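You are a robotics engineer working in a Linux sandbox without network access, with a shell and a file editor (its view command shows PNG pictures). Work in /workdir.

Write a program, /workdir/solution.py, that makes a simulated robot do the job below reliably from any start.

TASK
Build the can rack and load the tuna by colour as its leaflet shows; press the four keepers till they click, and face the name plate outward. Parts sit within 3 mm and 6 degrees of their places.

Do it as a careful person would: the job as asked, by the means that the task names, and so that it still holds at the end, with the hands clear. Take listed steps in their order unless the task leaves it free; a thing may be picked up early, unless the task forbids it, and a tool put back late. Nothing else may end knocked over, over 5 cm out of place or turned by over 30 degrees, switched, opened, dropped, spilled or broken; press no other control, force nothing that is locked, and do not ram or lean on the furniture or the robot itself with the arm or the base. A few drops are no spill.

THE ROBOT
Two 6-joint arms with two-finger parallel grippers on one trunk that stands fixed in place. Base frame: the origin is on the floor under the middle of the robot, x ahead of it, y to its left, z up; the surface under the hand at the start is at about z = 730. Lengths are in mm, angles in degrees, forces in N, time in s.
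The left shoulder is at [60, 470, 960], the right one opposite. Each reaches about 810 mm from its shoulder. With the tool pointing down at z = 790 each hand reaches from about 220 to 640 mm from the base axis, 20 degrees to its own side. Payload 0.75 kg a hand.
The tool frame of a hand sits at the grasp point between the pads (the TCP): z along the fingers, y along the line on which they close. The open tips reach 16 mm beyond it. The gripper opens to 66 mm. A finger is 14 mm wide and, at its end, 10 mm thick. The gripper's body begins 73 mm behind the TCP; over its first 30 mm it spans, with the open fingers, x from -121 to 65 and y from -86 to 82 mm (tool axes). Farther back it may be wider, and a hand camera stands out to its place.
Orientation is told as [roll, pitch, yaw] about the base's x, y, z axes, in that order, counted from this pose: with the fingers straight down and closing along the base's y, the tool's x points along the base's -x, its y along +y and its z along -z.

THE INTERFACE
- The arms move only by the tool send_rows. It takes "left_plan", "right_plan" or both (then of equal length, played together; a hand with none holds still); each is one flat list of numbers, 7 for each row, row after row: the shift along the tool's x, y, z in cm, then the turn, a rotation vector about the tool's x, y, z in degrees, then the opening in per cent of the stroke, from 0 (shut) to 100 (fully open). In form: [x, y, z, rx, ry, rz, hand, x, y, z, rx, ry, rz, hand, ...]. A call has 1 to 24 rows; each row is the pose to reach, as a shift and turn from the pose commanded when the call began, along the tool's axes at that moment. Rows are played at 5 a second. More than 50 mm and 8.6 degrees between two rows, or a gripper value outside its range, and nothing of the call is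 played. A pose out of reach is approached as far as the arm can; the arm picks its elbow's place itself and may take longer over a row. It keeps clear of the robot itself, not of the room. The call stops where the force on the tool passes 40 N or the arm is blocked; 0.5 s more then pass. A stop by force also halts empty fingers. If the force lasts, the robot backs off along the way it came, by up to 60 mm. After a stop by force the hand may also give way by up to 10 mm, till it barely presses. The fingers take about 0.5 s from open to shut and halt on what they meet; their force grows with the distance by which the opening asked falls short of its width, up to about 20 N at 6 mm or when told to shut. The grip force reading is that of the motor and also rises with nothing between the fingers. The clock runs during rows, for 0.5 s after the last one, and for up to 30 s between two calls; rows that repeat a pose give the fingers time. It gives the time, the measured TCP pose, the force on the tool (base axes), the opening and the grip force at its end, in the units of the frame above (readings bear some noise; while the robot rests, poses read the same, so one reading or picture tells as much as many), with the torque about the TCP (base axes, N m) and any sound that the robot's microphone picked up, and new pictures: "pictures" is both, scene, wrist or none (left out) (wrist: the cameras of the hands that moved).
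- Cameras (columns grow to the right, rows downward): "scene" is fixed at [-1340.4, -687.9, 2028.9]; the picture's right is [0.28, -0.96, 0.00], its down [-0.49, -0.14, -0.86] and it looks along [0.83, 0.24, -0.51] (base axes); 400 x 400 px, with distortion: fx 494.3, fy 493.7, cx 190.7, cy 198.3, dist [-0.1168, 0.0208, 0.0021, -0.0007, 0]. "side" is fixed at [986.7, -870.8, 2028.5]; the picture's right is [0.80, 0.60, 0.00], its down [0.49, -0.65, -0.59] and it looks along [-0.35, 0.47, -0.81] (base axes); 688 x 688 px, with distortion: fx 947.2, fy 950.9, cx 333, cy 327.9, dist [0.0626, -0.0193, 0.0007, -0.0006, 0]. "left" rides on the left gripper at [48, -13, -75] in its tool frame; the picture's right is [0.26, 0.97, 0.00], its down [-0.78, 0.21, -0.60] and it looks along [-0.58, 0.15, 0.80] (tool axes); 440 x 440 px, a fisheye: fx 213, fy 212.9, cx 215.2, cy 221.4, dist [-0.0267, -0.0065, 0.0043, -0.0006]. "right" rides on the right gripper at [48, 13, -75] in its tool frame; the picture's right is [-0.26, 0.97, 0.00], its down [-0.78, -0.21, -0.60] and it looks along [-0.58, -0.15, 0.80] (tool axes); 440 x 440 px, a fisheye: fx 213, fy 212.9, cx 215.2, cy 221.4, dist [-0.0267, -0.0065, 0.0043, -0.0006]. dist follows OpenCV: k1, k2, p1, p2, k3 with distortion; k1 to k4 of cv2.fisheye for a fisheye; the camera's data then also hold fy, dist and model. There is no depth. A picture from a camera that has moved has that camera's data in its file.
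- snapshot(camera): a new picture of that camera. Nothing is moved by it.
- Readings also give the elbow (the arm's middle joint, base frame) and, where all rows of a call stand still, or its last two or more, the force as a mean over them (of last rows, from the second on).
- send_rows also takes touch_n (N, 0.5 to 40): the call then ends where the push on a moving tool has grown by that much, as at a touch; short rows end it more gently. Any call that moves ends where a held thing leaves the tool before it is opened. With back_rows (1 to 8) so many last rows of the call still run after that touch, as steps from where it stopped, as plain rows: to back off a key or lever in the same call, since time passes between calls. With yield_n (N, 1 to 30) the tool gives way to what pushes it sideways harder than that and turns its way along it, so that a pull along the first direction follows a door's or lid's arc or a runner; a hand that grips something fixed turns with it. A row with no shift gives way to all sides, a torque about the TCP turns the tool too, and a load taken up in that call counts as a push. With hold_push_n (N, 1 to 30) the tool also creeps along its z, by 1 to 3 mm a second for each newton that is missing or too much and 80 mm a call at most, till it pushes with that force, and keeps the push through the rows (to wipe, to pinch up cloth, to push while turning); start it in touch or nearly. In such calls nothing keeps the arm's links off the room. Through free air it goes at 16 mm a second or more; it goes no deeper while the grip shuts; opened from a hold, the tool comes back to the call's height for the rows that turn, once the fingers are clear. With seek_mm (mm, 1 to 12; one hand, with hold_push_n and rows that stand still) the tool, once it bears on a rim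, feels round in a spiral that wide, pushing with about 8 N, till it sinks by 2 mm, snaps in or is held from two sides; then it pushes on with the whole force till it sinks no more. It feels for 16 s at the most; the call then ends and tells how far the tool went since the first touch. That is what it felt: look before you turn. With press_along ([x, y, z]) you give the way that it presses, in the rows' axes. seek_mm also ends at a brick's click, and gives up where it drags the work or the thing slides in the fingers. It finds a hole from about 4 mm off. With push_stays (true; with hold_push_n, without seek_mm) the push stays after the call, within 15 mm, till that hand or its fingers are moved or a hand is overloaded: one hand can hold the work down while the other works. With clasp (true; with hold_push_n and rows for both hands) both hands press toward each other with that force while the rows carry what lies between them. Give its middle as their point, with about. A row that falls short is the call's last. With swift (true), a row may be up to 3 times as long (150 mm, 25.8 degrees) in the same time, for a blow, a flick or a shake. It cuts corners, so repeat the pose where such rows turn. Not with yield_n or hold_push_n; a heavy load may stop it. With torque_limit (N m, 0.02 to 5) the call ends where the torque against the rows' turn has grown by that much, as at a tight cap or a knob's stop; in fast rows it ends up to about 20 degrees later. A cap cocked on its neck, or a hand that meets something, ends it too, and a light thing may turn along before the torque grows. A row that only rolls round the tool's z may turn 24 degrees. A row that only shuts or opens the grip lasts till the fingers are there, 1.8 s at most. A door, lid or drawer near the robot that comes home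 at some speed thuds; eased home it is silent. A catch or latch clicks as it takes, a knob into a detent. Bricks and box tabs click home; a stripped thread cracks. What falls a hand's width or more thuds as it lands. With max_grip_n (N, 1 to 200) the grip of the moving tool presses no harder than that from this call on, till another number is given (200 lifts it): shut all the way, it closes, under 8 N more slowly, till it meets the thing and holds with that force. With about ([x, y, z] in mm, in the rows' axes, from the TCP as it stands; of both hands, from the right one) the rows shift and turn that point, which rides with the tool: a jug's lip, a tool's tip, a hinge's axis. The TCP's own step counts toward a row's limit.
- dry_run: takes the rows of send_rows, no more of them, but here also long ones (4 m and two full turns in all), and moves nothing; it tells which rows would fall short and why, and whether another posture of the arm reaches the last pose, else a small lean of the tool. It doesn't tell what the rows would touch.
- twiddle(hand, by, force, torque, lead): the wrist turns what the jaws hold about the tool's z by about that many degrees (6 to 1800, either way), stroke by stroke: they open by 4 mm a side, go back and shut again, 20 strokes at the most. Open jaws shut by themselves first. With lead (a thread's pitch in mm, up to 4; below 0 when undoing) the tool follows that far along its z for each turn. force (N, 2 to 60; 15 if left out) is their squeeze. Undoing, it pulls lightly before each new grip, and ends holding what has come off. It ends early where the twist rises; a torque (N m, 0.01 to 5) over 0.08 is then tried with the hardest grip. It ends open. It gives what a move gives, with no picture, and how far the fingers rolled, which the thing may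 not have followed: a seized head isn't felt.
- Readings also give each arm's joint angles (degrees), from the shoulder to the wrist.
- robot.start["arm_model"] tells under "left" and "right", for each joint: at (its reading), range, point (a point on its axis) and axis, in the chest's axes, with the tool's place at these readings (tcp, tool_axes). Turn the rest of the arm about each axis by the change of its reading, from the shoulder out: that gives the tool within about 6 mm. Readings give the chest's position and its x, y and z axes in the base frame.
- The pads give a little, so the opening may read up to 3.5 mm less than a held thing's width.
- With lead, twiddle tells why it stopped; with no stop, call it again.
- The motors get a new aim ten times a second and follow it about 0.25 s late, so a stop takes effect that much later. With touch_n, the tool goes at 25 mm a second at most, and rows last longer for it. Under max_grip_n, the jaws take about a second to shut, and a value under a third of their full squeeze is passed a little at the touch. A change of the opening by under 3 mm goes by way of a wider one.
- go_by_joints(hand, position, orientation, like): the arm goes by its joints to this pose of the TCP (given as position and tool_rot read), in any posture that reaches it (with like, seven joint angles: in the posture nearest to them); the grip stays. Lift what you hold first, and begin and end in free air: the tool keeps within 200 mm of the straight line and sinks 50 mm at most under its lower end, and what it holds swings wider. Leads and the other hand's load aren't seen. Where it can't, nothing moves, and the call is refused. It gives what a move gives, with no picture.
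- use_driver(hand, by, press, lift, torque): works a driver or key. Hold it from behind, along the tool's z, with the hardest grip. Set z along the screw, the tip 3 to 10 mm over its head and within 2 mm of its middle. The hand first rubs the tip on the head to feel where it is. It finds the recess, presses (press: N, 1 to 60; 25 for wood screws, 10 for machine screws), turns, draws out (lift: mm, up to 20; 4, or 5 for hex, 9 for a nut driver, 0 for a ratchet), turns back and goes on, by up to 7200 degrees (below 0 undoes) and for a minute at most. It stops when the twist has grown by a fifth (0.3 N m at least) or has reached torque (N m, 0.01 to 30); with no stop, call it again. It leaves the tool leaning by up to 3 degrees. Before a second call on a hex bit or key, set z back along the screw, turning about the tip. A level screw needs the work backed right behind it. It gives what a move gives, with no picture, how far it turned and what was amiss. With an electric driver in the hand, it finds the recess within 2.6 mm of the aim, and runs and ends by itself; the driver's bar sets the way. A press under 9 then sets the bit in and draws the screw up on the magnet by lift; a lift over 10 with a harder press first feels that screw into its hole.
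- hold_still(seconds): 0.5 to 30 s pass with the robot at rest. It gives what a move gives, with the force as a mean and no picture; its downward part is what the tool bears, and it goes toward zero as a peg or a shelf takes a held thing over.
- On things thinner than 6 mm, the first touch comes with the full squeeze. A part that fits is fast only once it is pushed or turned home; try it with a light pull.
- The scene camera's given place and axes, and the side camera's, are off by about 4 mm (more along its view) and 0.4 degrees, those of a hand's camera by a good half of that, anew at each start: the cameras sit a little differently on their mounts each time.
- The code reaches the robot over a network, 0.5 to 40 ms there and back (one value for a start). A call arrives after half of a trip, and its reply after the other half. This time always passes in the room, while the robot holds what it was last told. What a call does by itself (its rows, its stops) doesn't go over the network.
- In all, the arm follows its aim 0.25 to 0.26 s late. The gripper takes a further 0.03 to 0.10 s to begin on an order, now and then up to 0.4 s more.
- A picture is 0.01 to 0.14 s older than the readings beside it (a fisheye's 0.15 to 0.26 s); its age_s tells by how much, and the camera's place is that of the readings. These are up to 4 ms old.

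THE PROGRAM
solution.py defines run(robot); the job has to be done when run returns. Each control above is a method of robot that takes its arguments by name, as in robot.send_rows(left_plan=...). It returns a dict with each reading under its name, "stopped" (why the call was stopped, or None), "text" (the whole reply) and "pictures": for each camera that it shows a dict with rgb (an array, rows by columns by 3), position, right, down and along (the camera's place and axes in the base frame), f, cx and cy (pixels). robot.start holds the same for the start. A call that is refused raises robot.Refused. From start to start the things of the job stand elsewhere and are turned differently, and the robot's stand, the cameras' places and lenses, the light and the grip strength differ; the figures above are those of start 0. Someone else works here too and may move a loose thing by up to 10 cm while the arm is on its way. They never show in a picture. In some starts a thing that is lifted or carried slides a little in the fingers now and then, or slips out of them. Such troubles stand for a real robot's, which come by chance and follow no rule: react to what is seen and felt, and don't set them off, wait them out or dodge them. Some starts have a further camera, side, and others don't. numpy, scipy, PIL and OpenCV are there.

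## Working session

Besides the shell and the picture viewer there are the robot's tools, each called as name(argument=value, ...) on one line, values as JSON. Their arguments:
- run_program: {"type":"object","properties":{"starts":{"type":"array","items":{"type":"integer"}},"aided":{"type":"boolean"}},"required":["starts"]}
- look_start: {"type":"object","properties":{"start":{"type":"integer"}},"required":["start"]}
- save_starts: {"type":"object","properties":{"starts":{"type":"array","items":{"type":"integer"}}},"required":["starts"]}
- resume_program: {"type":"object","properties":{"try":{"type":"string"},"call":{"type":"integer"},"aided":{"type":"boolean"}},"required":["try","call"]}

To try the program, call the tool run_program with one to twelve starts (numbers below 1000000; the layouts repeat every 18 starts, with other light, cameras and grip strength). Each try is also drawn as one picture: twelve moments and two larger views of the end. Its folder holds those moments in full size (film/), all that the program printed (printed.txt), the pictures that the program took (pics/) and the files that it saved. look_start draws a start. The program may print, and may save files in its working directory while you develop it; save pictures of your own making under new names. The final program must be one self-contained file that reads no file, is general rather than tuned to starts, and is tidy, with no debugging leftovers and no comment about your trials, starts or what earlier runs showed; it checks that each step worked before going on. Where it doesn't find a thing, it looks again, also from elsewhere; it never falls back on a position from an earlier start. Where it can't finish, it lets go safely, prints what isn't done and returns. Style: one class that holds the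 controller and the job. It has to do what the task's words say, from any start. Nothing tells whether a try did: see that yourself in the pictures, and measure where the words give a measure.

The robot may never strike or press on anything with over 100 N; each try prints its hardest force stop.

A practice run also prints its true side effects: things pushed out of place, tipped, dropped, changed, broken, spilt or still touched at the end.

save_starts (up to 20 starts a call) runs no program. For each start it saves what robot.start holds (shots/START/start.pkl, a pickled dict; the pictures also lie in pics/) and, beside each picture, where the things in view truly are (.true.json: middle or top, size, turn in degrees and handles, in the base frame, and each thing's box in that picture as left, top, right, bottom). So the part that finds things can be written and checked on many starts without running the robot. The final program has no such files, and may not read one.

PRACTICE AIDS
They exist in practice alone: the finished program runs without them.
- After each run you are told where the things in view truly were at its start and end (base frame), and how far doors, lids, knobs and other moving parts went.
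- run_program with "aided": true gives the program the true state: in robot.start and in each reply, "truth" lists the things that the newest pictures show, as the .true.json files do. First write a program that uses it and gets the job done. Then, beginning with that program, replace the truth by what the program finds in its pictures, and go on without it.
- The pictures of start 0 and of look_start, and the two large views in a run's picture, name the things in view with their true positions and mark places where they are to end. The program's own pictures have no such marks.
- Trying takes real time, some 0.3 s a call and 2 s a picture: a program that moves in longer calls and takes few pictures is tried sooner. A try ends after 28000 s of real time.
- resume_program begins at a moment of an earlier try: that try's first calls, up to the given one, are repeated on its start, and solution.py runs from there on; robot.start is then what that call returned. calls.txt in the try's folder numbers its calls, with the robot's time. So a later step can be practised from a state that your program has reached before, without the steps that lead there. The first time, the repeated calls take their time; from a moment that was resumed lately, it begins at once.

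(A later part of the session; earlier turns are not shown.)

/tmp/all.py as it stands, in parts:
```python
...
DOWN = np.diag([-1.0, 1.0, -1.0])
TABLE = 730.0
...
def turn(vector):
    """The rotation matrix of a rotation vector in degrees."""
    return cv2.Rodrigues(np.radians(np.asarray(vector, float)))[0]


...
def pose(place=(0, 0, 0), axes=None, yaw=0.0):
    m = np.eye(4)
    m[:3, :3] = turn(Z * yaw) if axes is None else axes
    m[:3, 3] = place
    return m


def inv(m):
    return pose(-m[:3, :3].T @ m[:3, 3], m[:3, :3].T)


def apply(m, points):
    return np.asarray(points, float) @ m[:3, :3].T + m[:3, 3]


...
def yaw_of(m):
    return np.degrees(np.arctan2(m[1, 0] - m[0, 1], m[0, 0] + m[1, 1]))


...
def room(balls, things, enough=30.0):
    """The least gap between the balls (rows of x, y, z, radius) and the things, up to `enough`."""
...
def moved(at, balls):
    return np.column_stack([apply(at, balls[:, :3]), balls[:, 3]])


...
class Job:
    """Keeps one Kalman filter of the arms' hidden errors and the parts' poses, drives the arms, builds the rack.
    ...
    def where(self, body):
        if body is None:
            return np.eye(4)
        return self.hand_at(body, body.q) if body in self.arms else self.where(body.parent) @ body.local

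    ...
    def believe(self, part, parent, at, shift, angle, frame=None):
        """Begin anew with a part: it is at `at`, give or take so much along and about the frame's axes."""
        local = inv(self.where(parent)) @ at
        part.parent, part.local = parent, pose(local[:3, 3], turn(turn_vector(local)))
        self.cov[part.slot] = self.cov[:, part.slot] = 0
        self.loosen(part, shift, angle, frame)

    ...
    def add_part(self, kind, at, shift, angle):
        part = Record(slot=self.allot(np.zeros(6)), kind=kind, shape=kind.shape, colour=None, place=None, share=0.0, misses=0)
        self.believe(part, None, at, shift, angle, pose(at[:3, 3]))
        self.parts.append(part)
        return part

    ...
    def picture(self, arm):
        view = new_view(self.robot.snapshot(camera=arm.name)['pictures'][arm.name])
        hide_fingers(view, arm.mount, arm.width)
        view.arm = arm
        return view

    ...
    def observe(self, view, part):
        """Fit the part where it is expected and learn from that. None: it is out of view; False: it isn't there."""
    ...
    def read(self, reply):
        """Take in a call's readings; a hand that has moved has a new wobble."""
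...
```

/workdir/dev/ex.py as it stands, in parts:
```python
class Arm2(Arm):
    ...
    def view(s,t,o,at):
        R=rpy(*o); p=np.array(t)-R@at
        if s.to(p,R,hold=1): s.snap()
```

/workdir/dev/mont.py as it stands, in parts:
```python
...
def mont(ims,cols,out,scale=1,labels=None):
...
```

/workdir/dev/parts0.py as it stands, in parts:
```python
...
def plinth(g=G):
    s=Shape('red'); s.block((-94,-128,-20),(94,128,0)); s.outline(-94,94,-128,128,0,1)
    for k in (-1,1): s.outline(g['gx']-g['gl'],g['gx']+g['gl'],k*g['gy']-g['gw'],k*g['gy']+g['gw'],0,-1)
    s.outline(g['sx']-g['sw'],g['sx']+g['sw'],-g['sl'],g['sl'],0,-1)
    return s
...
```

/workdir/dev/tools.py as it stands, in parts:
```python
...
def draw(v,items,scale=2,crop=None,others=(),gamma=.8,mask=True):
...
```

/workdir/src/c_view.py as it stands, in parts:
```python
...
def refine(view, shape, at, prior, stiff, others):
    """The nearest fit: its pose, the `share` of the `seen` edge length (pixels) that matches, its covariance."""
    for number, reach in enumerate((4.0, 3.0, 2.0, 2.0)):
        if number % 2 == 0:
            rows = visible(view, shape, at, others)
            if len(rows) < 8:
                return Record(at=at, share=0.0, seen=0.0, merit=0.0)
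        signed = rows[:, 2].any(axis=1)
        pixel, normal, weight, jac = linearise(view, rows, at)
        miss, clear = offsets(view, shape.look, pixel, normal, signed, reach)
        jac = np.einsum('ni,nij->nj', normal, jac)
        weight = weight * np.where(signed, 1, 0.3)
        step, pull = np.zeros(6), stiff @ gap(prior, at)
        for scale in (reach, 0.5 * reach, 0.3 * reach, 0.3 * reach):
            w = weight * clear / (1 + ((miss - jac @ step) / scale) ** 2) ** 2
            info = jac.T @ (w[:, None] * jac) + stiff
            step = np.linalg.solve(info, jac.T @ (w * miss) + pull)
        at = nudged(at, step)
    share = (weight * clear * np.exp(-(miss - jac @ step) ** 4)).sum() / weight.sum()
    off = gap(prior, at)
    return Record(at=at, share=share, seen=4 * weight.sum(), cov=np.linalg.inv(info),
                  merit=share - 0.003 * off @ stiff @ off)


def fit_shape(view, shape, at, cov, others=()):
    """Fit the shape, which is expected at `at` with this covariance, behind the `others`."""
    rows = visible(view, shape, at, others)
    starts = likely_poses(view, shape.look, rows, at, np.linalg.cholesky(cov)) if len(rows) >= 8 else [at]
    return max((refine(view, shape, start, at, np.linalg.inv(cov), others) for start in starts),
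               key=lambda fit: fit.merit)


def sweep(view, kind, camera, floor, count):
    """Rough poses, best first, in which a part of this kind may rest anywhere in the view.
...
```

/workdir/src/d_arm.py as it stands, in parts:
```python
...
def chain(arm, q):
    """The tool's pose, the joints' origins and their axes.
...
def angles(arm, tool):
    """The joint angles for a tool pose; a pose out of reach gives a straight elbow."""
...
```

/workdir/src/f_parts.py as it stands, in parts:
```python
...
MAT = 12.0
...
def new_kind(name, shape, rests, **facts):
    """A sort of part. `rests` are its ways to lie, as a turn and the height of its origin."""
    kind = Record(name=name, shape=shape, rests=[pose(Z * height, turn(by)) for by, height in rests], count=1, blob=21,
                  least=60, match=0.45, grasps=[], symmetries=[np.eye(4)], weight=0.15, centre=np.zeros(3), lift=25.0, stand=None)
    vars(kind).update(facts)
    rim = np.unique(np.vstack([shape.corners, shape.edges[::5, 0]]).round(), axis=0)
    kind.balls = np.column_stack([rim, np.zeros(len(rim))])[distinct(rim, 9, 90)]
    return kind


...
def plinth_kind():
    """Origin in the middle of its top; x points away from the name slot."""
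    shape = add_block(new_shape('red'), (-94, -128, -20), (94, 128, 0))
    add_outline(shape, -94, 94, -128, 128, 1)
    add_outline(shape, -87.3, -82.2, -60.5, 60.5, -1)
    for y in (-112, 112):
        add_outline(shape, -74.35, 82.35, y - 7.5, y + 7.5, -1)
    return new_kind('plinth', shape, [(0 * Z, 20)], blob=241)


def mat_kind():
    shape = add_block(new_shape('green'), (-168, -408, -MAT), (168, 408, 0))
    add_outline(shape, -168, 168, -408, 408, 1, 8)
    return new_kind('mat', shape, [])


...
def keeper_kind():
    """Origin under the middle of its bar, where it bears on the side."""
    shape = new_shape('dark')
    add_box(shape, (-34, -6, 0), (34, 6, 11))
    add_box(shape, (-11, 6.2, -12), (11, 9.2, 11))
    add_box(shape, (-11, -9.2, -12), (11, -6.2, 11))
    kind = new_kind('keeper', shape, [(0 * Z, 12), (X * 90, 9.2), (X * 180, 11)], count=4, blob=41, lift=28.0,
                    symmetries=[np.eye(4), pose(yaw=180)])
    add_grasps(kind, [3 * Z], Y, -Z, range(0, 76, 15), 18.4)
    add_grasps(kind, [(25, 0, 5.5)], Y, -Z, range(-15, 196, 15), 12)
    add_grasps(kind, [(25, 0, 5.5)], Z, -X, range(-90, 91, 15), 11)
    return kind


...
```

View /workdir/v/a.png

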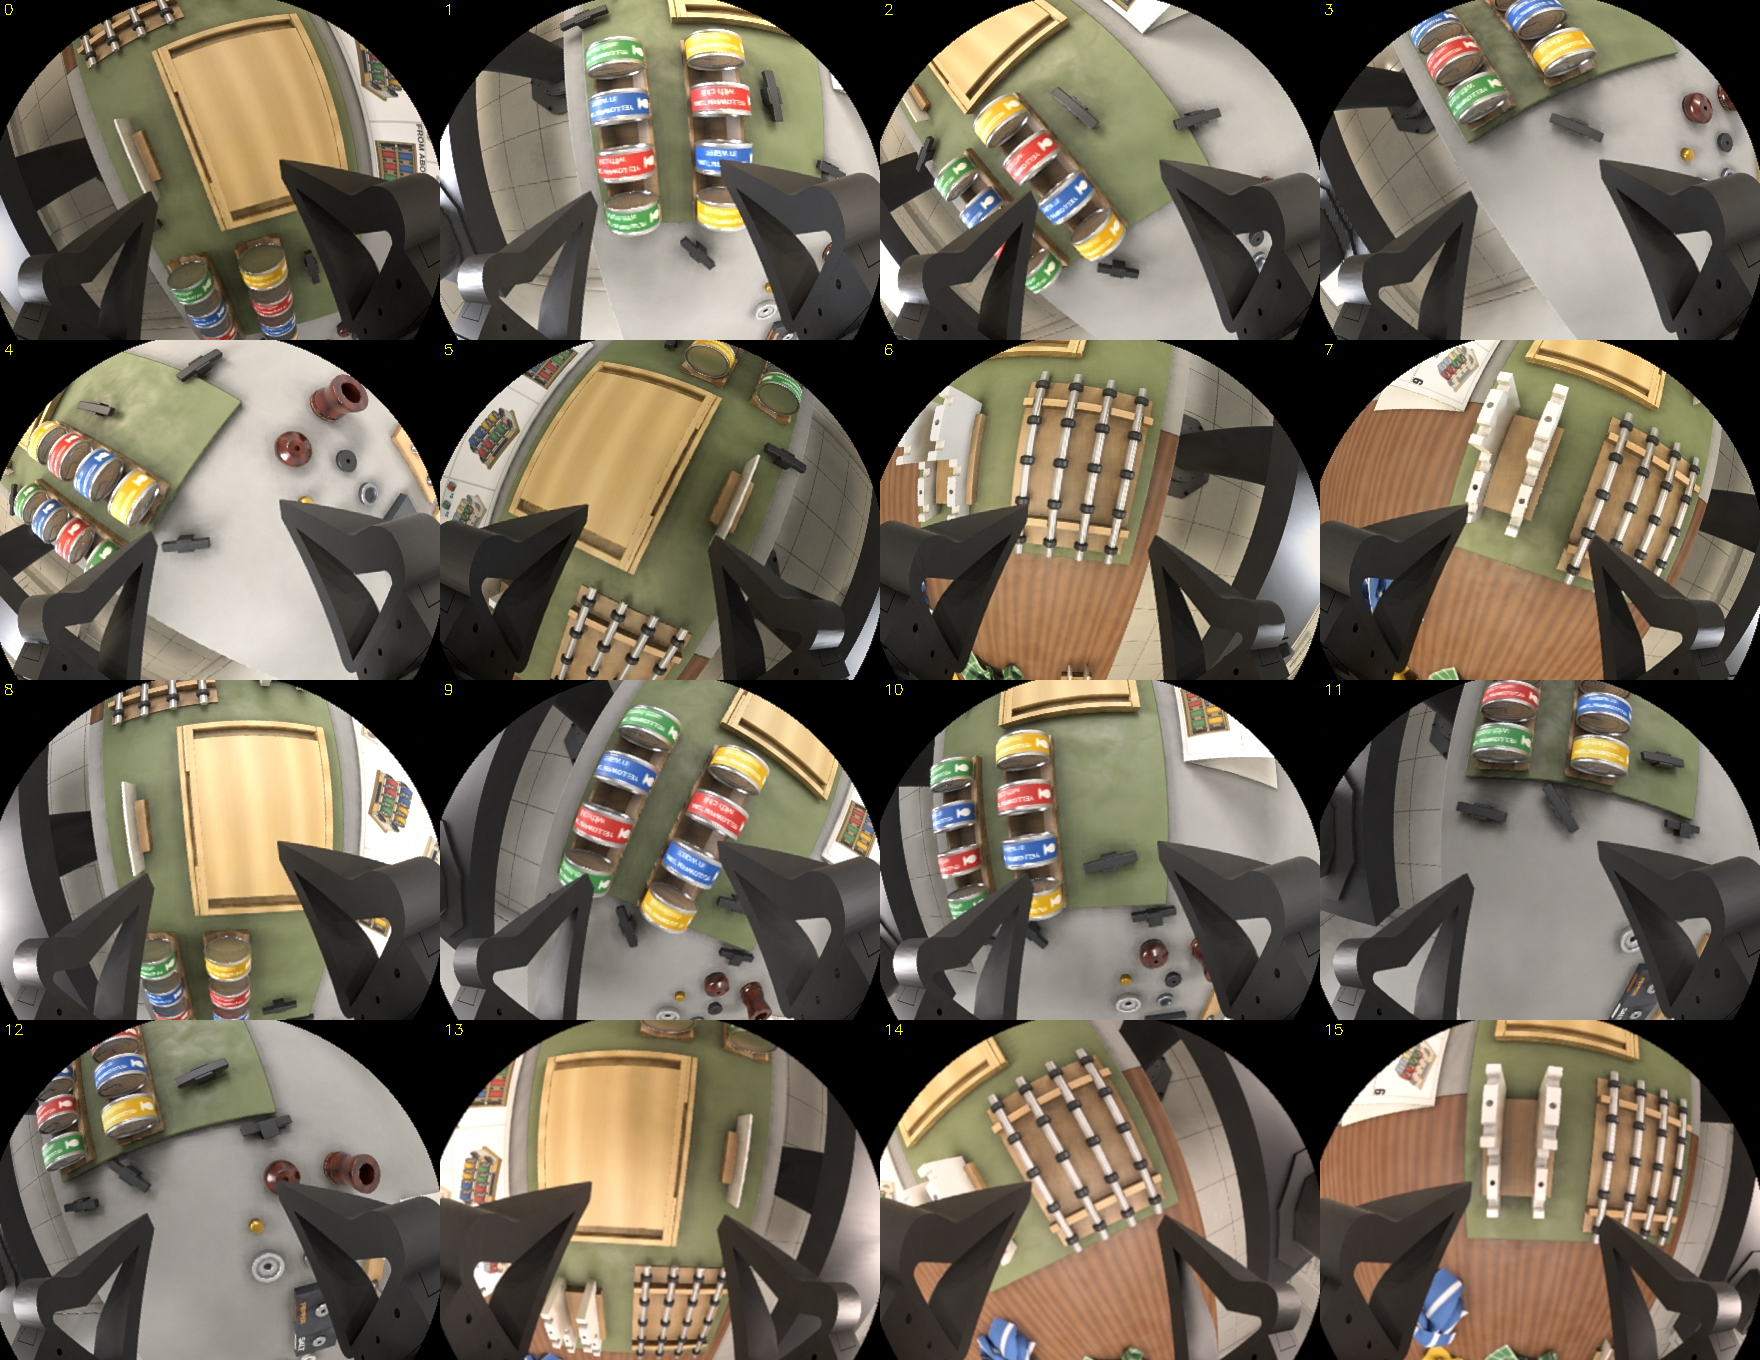

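```bash
cd /workdir
sed -i 's/^STIFFNESS = .*/STIFFNESS = np.array([1.2, 3.9, 3.7, 0.9, 1.5, 0.2])  # N m per degree/' src/d_arm.py
cat > src/j3_find.py <<'EOF'

    # ------------------------------------------------------------ finding the parts

    def floor(self, places):
        """The height of the ground at these places; nan where no part is looked for."""
        if self.mat is None:
            return np.full(len(places), TABLE + MAT)
        places = np.column_stack([places[:, :2], np.full(len(places), TABLE)])
        x, y = np.abs(apply(inv(self.where(self.mat)), places)[:, :2]).T - self.mat.shape.corners[-1, :2, None]
        heights = np.where(np.maximum(x, y) < 0, TABLE + MAT, np.where((x < 90) & (y < 170), TABLE, np.nan))
        if self.plinth in self.parts:
            inside = np.abs(apply(inv(self.where(self.plinth)), places)[:, :2]) < self.plinth.shape.corners[-1, :2]
            heights += 20 * inside.all(axis=1)
        return heights

    def taken(self, kind, at):
        """Whether a part there would lie inside one that is known."""
        others = [(part.shape, self.where(part)) for part in self.parts if part is not self.mat]
        middle = apply(at, kind.shape.middle)
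        twins = [apply(self.where(part), kind.shape.middle) for part in self.parts if part.kind is kind]
        return room(moved(at, kind.balls), others) < -4 or any(np.linalg.norm(twin - middle) < 20 for twin in twins) \
            or (kind.name != 'plinth' and room(np.array([[*middle, 0]]), others) < 1)

    def discover(self, view, kind):
        """Add the parts of this kind that the view shows and that are not known yet."""
        camera, fits = self.camera(view.arm), []
        screens = self.screens(view.arm, None)
        for at in sweep(view, kind, camera, self.floor, kind.count + 4):
            if not self.taken(kind, at):
                root = np.kron(np.eye(2), camera[:3, :3].T) * np.r_[4, 4, kind.doubt[0], kind.doubt[1], kind.doubt[1], 150 / kind.shape.radius]
                fit = fit_shape(view, kind.shape, inv(camera) @ at, root @ root.T, screens)
                if fit.seen > kind.least and fit.merit > kind.sure:
                    fits.append((fit.merit * fit.whole ** 0.3, at, camera @ fit.at))
        found = []
        for _, rest, at in sorted(fits, key=lambda fit: -fit[0]):
            if not self.taken(kind, at):
                level = pose((*at[:2, 3], rest[2, 3]), turn(Z * yaw_of(at[:3, :3] @ rest[:3, :3].T)) @ rest[:3, :3])
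                part = self.add_part(kind, level, (8, 8, kind.doubt[0]), (kind.doubt[1], kind.doubt[1], 4))
                if self.observe(view, part):
                    found.append(part)
                else:
                    self.parts.remove(part)
        return found

    def lay_mat(self):
        """The mat lies across the table, somewhere under the plinth."""
        self.mat = self.add_part(mat_kind(), pose((*self.where(self.plinth)[:2, 3], TABLE + MAT)), (35, 20, 0.5), (0.1, 0.1, 1.5))
EOF
python - <<'EOF'
s=open('/workdir/src/f_parts.py').read()
s=s.replace("least=60, match=0.45,","least=60, match=0.45, sure=0.55, doubt=(2.0, 1.5),")
s=s.replace("[(0 * Z, 20)], blob=241)","[(0 * Z, 20)], blob=241, doubt=(0.5, 0.15), least=200)")
s=s.replace("count=4, blob=41, lift=28.0,","count=4, blob=41, lift=28.0, doubt=(4.0, 6.0),")
open('/workdir/src/f_parts.py','w').write(s)
s=open('/workdir/src/c_view.py').read()
s=s.replace("return Record(at=at, share=0.0, seen=0.0, merit=0.0)","return Record(at=at, share=0.0, seen=0.0, whole=0.0, merit=0.0)")
s=s.replace("return Record(at=at, share=share, seen=4 * weight.sum(), cov","return Record(at=at, share=share, seen=4 * weight.sum(), whole=len(rows) / len(shape.edges), cov")
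open('/workdir/src/c_view.py','w').write(s)
EOF
cat > dev/s2.py <<'EOF'
exec(open('/workdir/dev/tools.py').read())
def load(st,run='010'):
    start,log,*_=pickle.load(open(f'/workdir/runs/{run}_start{st}/log.pkl','rb')); job=Job(Record(start=start)); return start,log,job
def view_of(job,l):
    arm=job.arms[l[0]=='right']; T=chain(arm,l[1])[0]; r={}
    for a in job.arms:
        T=chain(a,l[1] if a is arm else angles(a,pose((400,400*a.side,1010),DOWN)))[0]; r[a.name+'_position']=T[:3,3]; r[a.name+'_tool_rot']=Rotation.from_matrix(T[:3,:3]@DOWN).as_euler('xyz',degrees=True); r[a.name+'_width']=66
    job.read(r); job.robot.snapshot=lambda camera:{'pictures':{camera:l[3]}}; return job.picture(arm)
NAMES={'plinth':'bamboo plinth','side':'stepped side','rod':'collared rod','can':'small tuna can','plate':'name plate'}
def err(job,start,p):
    c=apply(job.where(p),p.shape.middle)
    if p.kind.name not in NAMES: return c
    return min((c-t['centre'] for t in start['truth'] if t['name']==NAMES[p.kind.name]),key=np.linalg.norm)
if __name__=='__main__':
  ims=[]
  for st in map(int,sys.argv[1:]):
    start,log,job=load(st)
    for k,l in enumerate(log):
        t=time.time(); v=view_of(job,l); out=[]
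        if k==0:
            arm=v.arm; K=job.kinds['plinth']; d=K.doubt; K.doubt=(10,3); f=job.discover(v,K); K.doubt=d; job.plinth=f[0]; job.believe(f[0],None,pose((*job.where(f[0])[:2,3],762),yaw=yaw_of(job.where(f[0]))),(15,15,.5),(.15,.15,4)); job.lay_mat()
        seen=[]
        for p in list(job.parts):
            r=job.observe(v,p)
            if r: seen.append(p)
            if r is not None: out.append('%s%s'%(p.kind.name[:2],'%.2f'%p.share if r else 'X'))
        for K in list(job.kinds.values())[1:]:
            for p in job.discover(v,K): seen.append(p); out.append('NEW %s %.2f %s'%(K.name,p.share,err(job,start,p).round().astype(int)))
        print(st,k,'%.1fs'%(time.time()-t),*out)
        cam=inv(job.camera(v.arm)); ims.append(draw(v,[(p.shape,cam@job.where(p)) for p in seen],1,(0,330,0,440),others=job.screens(v.arm,None),mask=False))
    print([(p.kind.name[:2],*err(job,start,p).round().astype(int).tolist()) for p in job.parts])
  mont(ims,4,'v/a.png')
EOF
python dev/s2.py 0 1
```

```text
0 0 6.2s pl0.99 ma0.59 NEW can 0.92 [-2 -1 -1] NEW keeper 0.59 [780 -90 739] NEW keeper 0.73 [ 611 -345  751] NEW plate 0.79 [-7 -2 -1] NEW plate 0.64 [-64  13 -13]
0 1 4.7s ma0.55 ca0.76 keX NEW can 0.99 [-6  2 -1] NEW can 0.92 [-8  1 -1] NEW can 0.88 [-5  2 -1] NEW can 0.88 [-6  2 -1] NEW keeper 0.77 [ 502 -564  741]
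0 2 4.5s pl0.99 ma0.63 ca0.96 keX ca0.98 ke0.79 NEW side 0.67 [ -43 -365  -21] NEW can 1.00 [-6  2 -1] NEW can 1.00 [-8  2 -1] NEW plate 0.72 [  45 -218  -21] NEW plate 0.54 [  67 -313  -21]
0 3 3.7s ma0.74 ca0.93 ca0.66 ke0.69 ca0.86 plX plX NEW side 0.68 [-235 -546  -53]
0 4 4.2s ma0.75 keX ca0.84 ca0.99 ca0.69 ke0.78 ca0.95 ca0.98 pl0.59 plX NEW keeper 0.74 [ 720 -435  741] NEW plate 0.77 [  44 -335  -21]
0 5 6.1s pl0.95 ma0.86 keX pl0.72 plX siX pl0.54 NEW side 0.61 [  76 -282  -13] NEW rod 0.88 [-5  2 -3] NEW rod 0.78 [-5  2 -3] NEW rod 0.87 [-6  2 -3] NEW rod 0.84 [-6  2 -3] NEW can 0.70 [-36 419  -1] NEW can 0.67 [ 43 419  -1] NEW keeper 0.79 [ 375 -200  754] NEW plate 0.81 [ 65 -49  19]
0 6 5.1s ma0.83 ro0.80 ro0.72 ro0.73 ro0.74 caX caX NEW side 0.74 [-8  1 -1] NEW plate 1.00 [-44 293 -32]
0 7 4.6s pl0.89 ma0.88 ro0.73 ro0.59 caX caX si0.73 NEW plate 0.61 [241 337  -1]
[('pl', -6, 0, -1), ('ma', 534, -105, 736), ('ca', -6, 0, 0), ('ke', 779, -95, 739), ('ke', 607, -346, 751), ('pl', -6, 0, 0), ('pl', -64, 13, -13), ('ca', -6, 1, 0), ('ca', -7, 2, 1), ('ca', -5, 1, -1), ('ca', -6, 1, -1), ('ke', 501, -564, 742), ('si', -43, -366, -21), ('ca', -5, 2, 0), ('ca', -5, 1, 0), ('pl', 46, -217, -18), ('pl', 67, -314, -20), ('si', -234, -546, -53), ('ke', 720, -436, 741), ('pl', 45, -335, -21), ('si', 76, -282, -13), ('ro', -6, 1, -2), ('ro', -6, 0, -1), ('ro', -6, 0, -2), ('ro', -6, 0, -2), ('ca', -36, 418, -1), ('ca', 43, 418, -1), ('ke', 375, -201, 754), ('pl', 65, -50, 19), ('si', -7, 0, -1), ('pl', -45, 293, -32), ('pl', 241, 337, -1)]
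1 0 7.1s pl0.98 ma0.73 NEW can 0.79 [ 3 -3 -1] NEW keeper 0.86 [ 531 -345  754] NEW plate 0.76 [-58 -22 -13] NEW plate 0.74 [ 1  0 -1]
1 1 6.2s pl0.99 ma0.61 ca0.88 NEW side 0.86 [ -28 -382   19] NEW can 0.98 [ 2  1 -1] NEW can 0.95 [ 2  1 -1] NEW can 0.93 [ 1  1 -1] NEW can 0.91 [ 3  1 -1] NEW can 0.91 [ 2  1 -1] NEW keeper 0.70 [ 593 -433  739] NEW plate 1.00 [162 -86   0] NEW plate 0.70 [ -67 -169  -33]
1 2 6.0s pl0.99 ma0.70 ca1.00 ke0.53 si0.90 ca0.94 ca0.71 ca0.98 ca0.99 ke0.77 pl0.99 NEW side 0.73 [ -36 -405   20] NEW plate 0.95 [ 198 -109    0] NEW plate 0.69 [  54 -279  -20]
1 3 4.0s ma0.79 ke0.58 ca0.88 ke0.49 plX NEW can 0.92 [ 3  3 -1] NEW keeper 0.71 [ 573 -424  740]
1 4 4.0s ma0.84 ke0.53 ca0.77 ca1.00 keX pl0.69 ca0.72 ke0.67 NEW keeper 0.66 [ 404 -446  741] NEW keeper 0.73 [ 304 -461  741]
1 5 7.7s pl0.99 ma0.76 pl0.60 pl0.71 siX plX siX plX NEW rod 0.73 [ 0  2 -3] NEW rod 0.70 [ 0  3 -3] NEW rod 0.62 [ 0  1 -3] NEW rod 0.64 [-1  1 -3] NEW plate 0.77 [-49 -81  -1]
1 6 5.6s pl0.91 ma0.92 ro0.58 ro0.67 ro0.64 ro0.69 NEW can 0.67 [ 43 431  -1] NEW can 0.63 [-34 431  -1] NEW can 0.56 [ 11 410  -1] NEW keeper 0.54 [490 108 773] NEW plate 0.97 [-36 346 -21] NEW plate 0.97 [-70 145 -33] NEW plate 0.62 [ 21 341  -1] NEW plate 0.64 [ 62 303  -1]
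1 7 5.6s pl0.98 ma0.96 ro0.61 ro0.57 ro0.57 caX caX caX ke0.51 plX NEW side 0.79 [0 3 0] NEW plate 0.67 [350 162 -32]
[('pl', 1, 2, -1), ('ma', 442, -3, 736), ('ca', 3, 2, 0), ('ke', 532, -342, 754), ('pl', -58, -23, -13), ('pl', 1, 2, -1), ('si', -29, -381, 20), ('ca', 3, 2, 0), ('ca', 3, 2, -1), ('ca', 2, 3, 1), ('ca', 3, 2, -1), ('ca', 4, 3, 1), ('ke', 596, -431, 739), ('pl', 162, -85, 0), ('pl', -67, -169, -33), ('si', -36, -404, 20), ('pl', 196, -108, 0), ('pl', 54, -279, -20), ('ca', 3, 3, -1), ('ke', 575, -421, 739), ('ke', 404, -445, 741), ('ke', 304, -460, 741), ('ro', 0, 1, -2), ('ro', 0, 2, -2), ('ro', -1, 1, -2), ('ro', -1, 1, -2), ('pl', -49, -81, -1), ('ca', 44, 431, -1), ('ca', -34, 431, -1), ('ca', 12, 410, -1), ('ke', 490, 108, 773), ('pl', -36, 346, -21), ('pl', -70, 145, -33), ('pl', 21, 341, -1), ('pl', 63, 303, -1), ('si', 0, 3, 0), ('pl', 350, 162, -32)]
```

View /workdir/v/a.png

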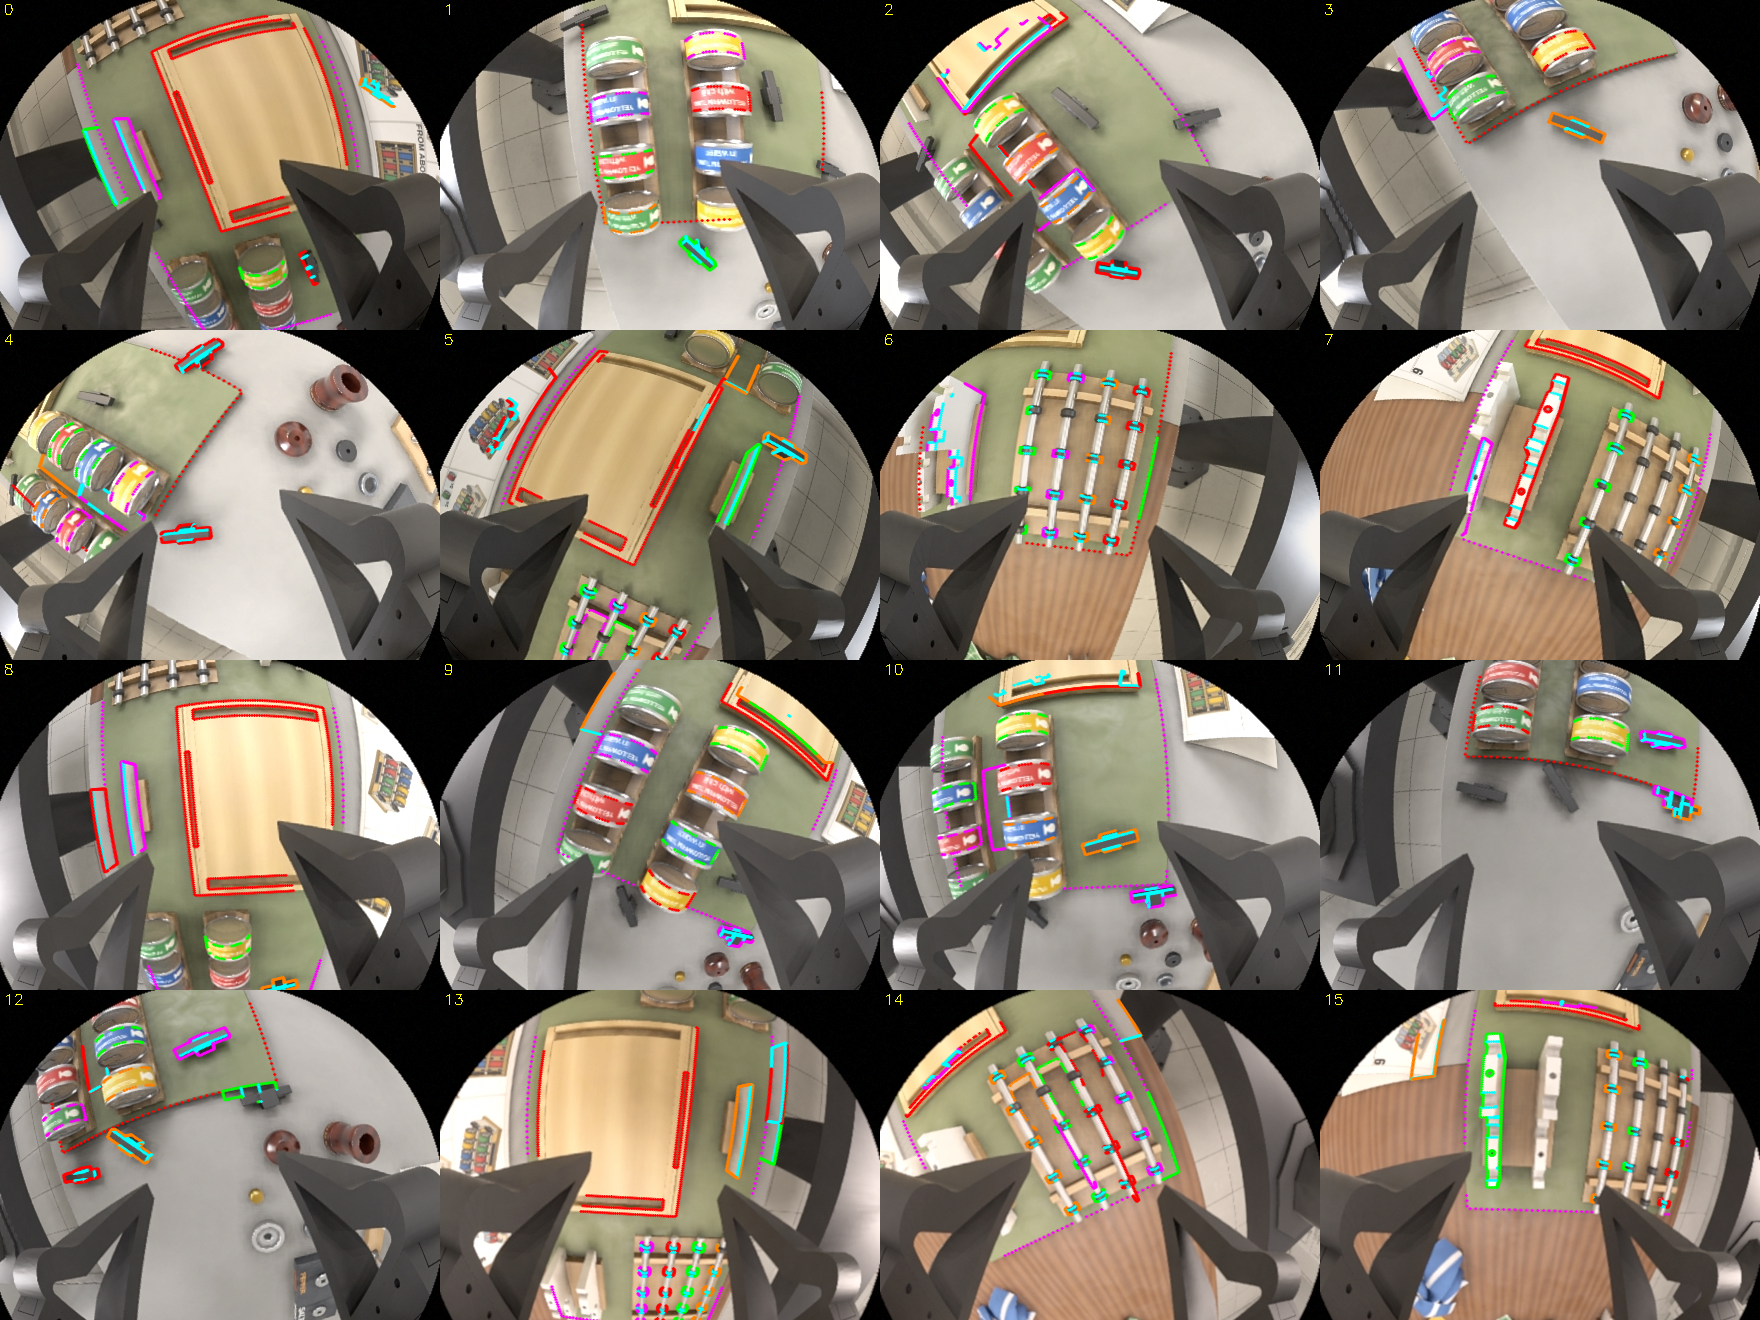

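```bash
cd /workdir && cat > dev/s3.py <<'EOF'
import runpy
exec(open('/workdir/dev/s2.py').read().split("if __name__")[0])
ims=[]
for st in (0,1,9,10):
    start,log,job=load(st)
    for k in (0,2,4,7):
        rgb=cv2.GaussianBlur(log[k][3]['rgb'].astype(np.float32),(0,0),.8)+1; r,g,b=rgb.transpose(2,0,1)
        m=(g>r)&(g<1.25*r)&(b<.8*g)&(b>.5*g)&(g>40); ref=np.median(rgb[m],axis=0); print(st,k,m.sum(),ref,ref/ref[1])
        n=rgb/ref*(.93,1,.66); top=n.max(axis=2); sat=1-n.min(axis=2)/top
        o=np.zeros(rgb.shape,np.uint8); o[...,0]=255*((sat<.2)&(top<.9)); o[...,2]=255*((sat<.22)&(top>1.15)); o[...,1]=90*m
        if k: ims.append(o[:300])
mont(ims,3,'v/a.png',.9)
EOF
python dev/s3.py
```

```text
0 0 15813 [ 97.93 100.36  69.35] [0.98 1.   0.69]
0 2 18821 [145.18 149.44 107.96] [0.97 1.   0.72]
0 4 11476 [168.33 171.2  127.38] [0.98 1.   0.74]
0 7 12754 [134.78 137.52  92.12] [0.98 1.   0.67]
1 0 25334 [128.63 133.33  98.41] [0.96 1.   0.74]
1 2 22222 [134.28 139.11 104.11] [0.97 1.   0.75]
1 4 8685 [124.9  129.28  99.6 ] [0.97 1.   0.77]
1 7 1302 [123.7  141.01 100.2 ] [0.88 1.   0.71]
9 0 26192 [120.78 128.53  94.65] [0.94 1.   0.74]
9 2 21764 [116.83 123.65  94.19] [0.94 1.   0.76]
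9 4 8629 [116.37 123.48  94.8 ] [0.94 1.   0.77]
9 7 17482 [115.18 120.29  87.08] [0.96 1.   0.72]
10 0 27771 [133.9  138.4   96.78] [0.97 1.   0.7 ]
10 2 23267 [135.12 139.21 100.06] [0.97 1.   0.72]
10 4 11308 [141.92 146.04 106.74] [0.97 1.   0.73]
10 7 17512 [92.29 94.39 65.67] [0.98 1.   0.7 ]
```

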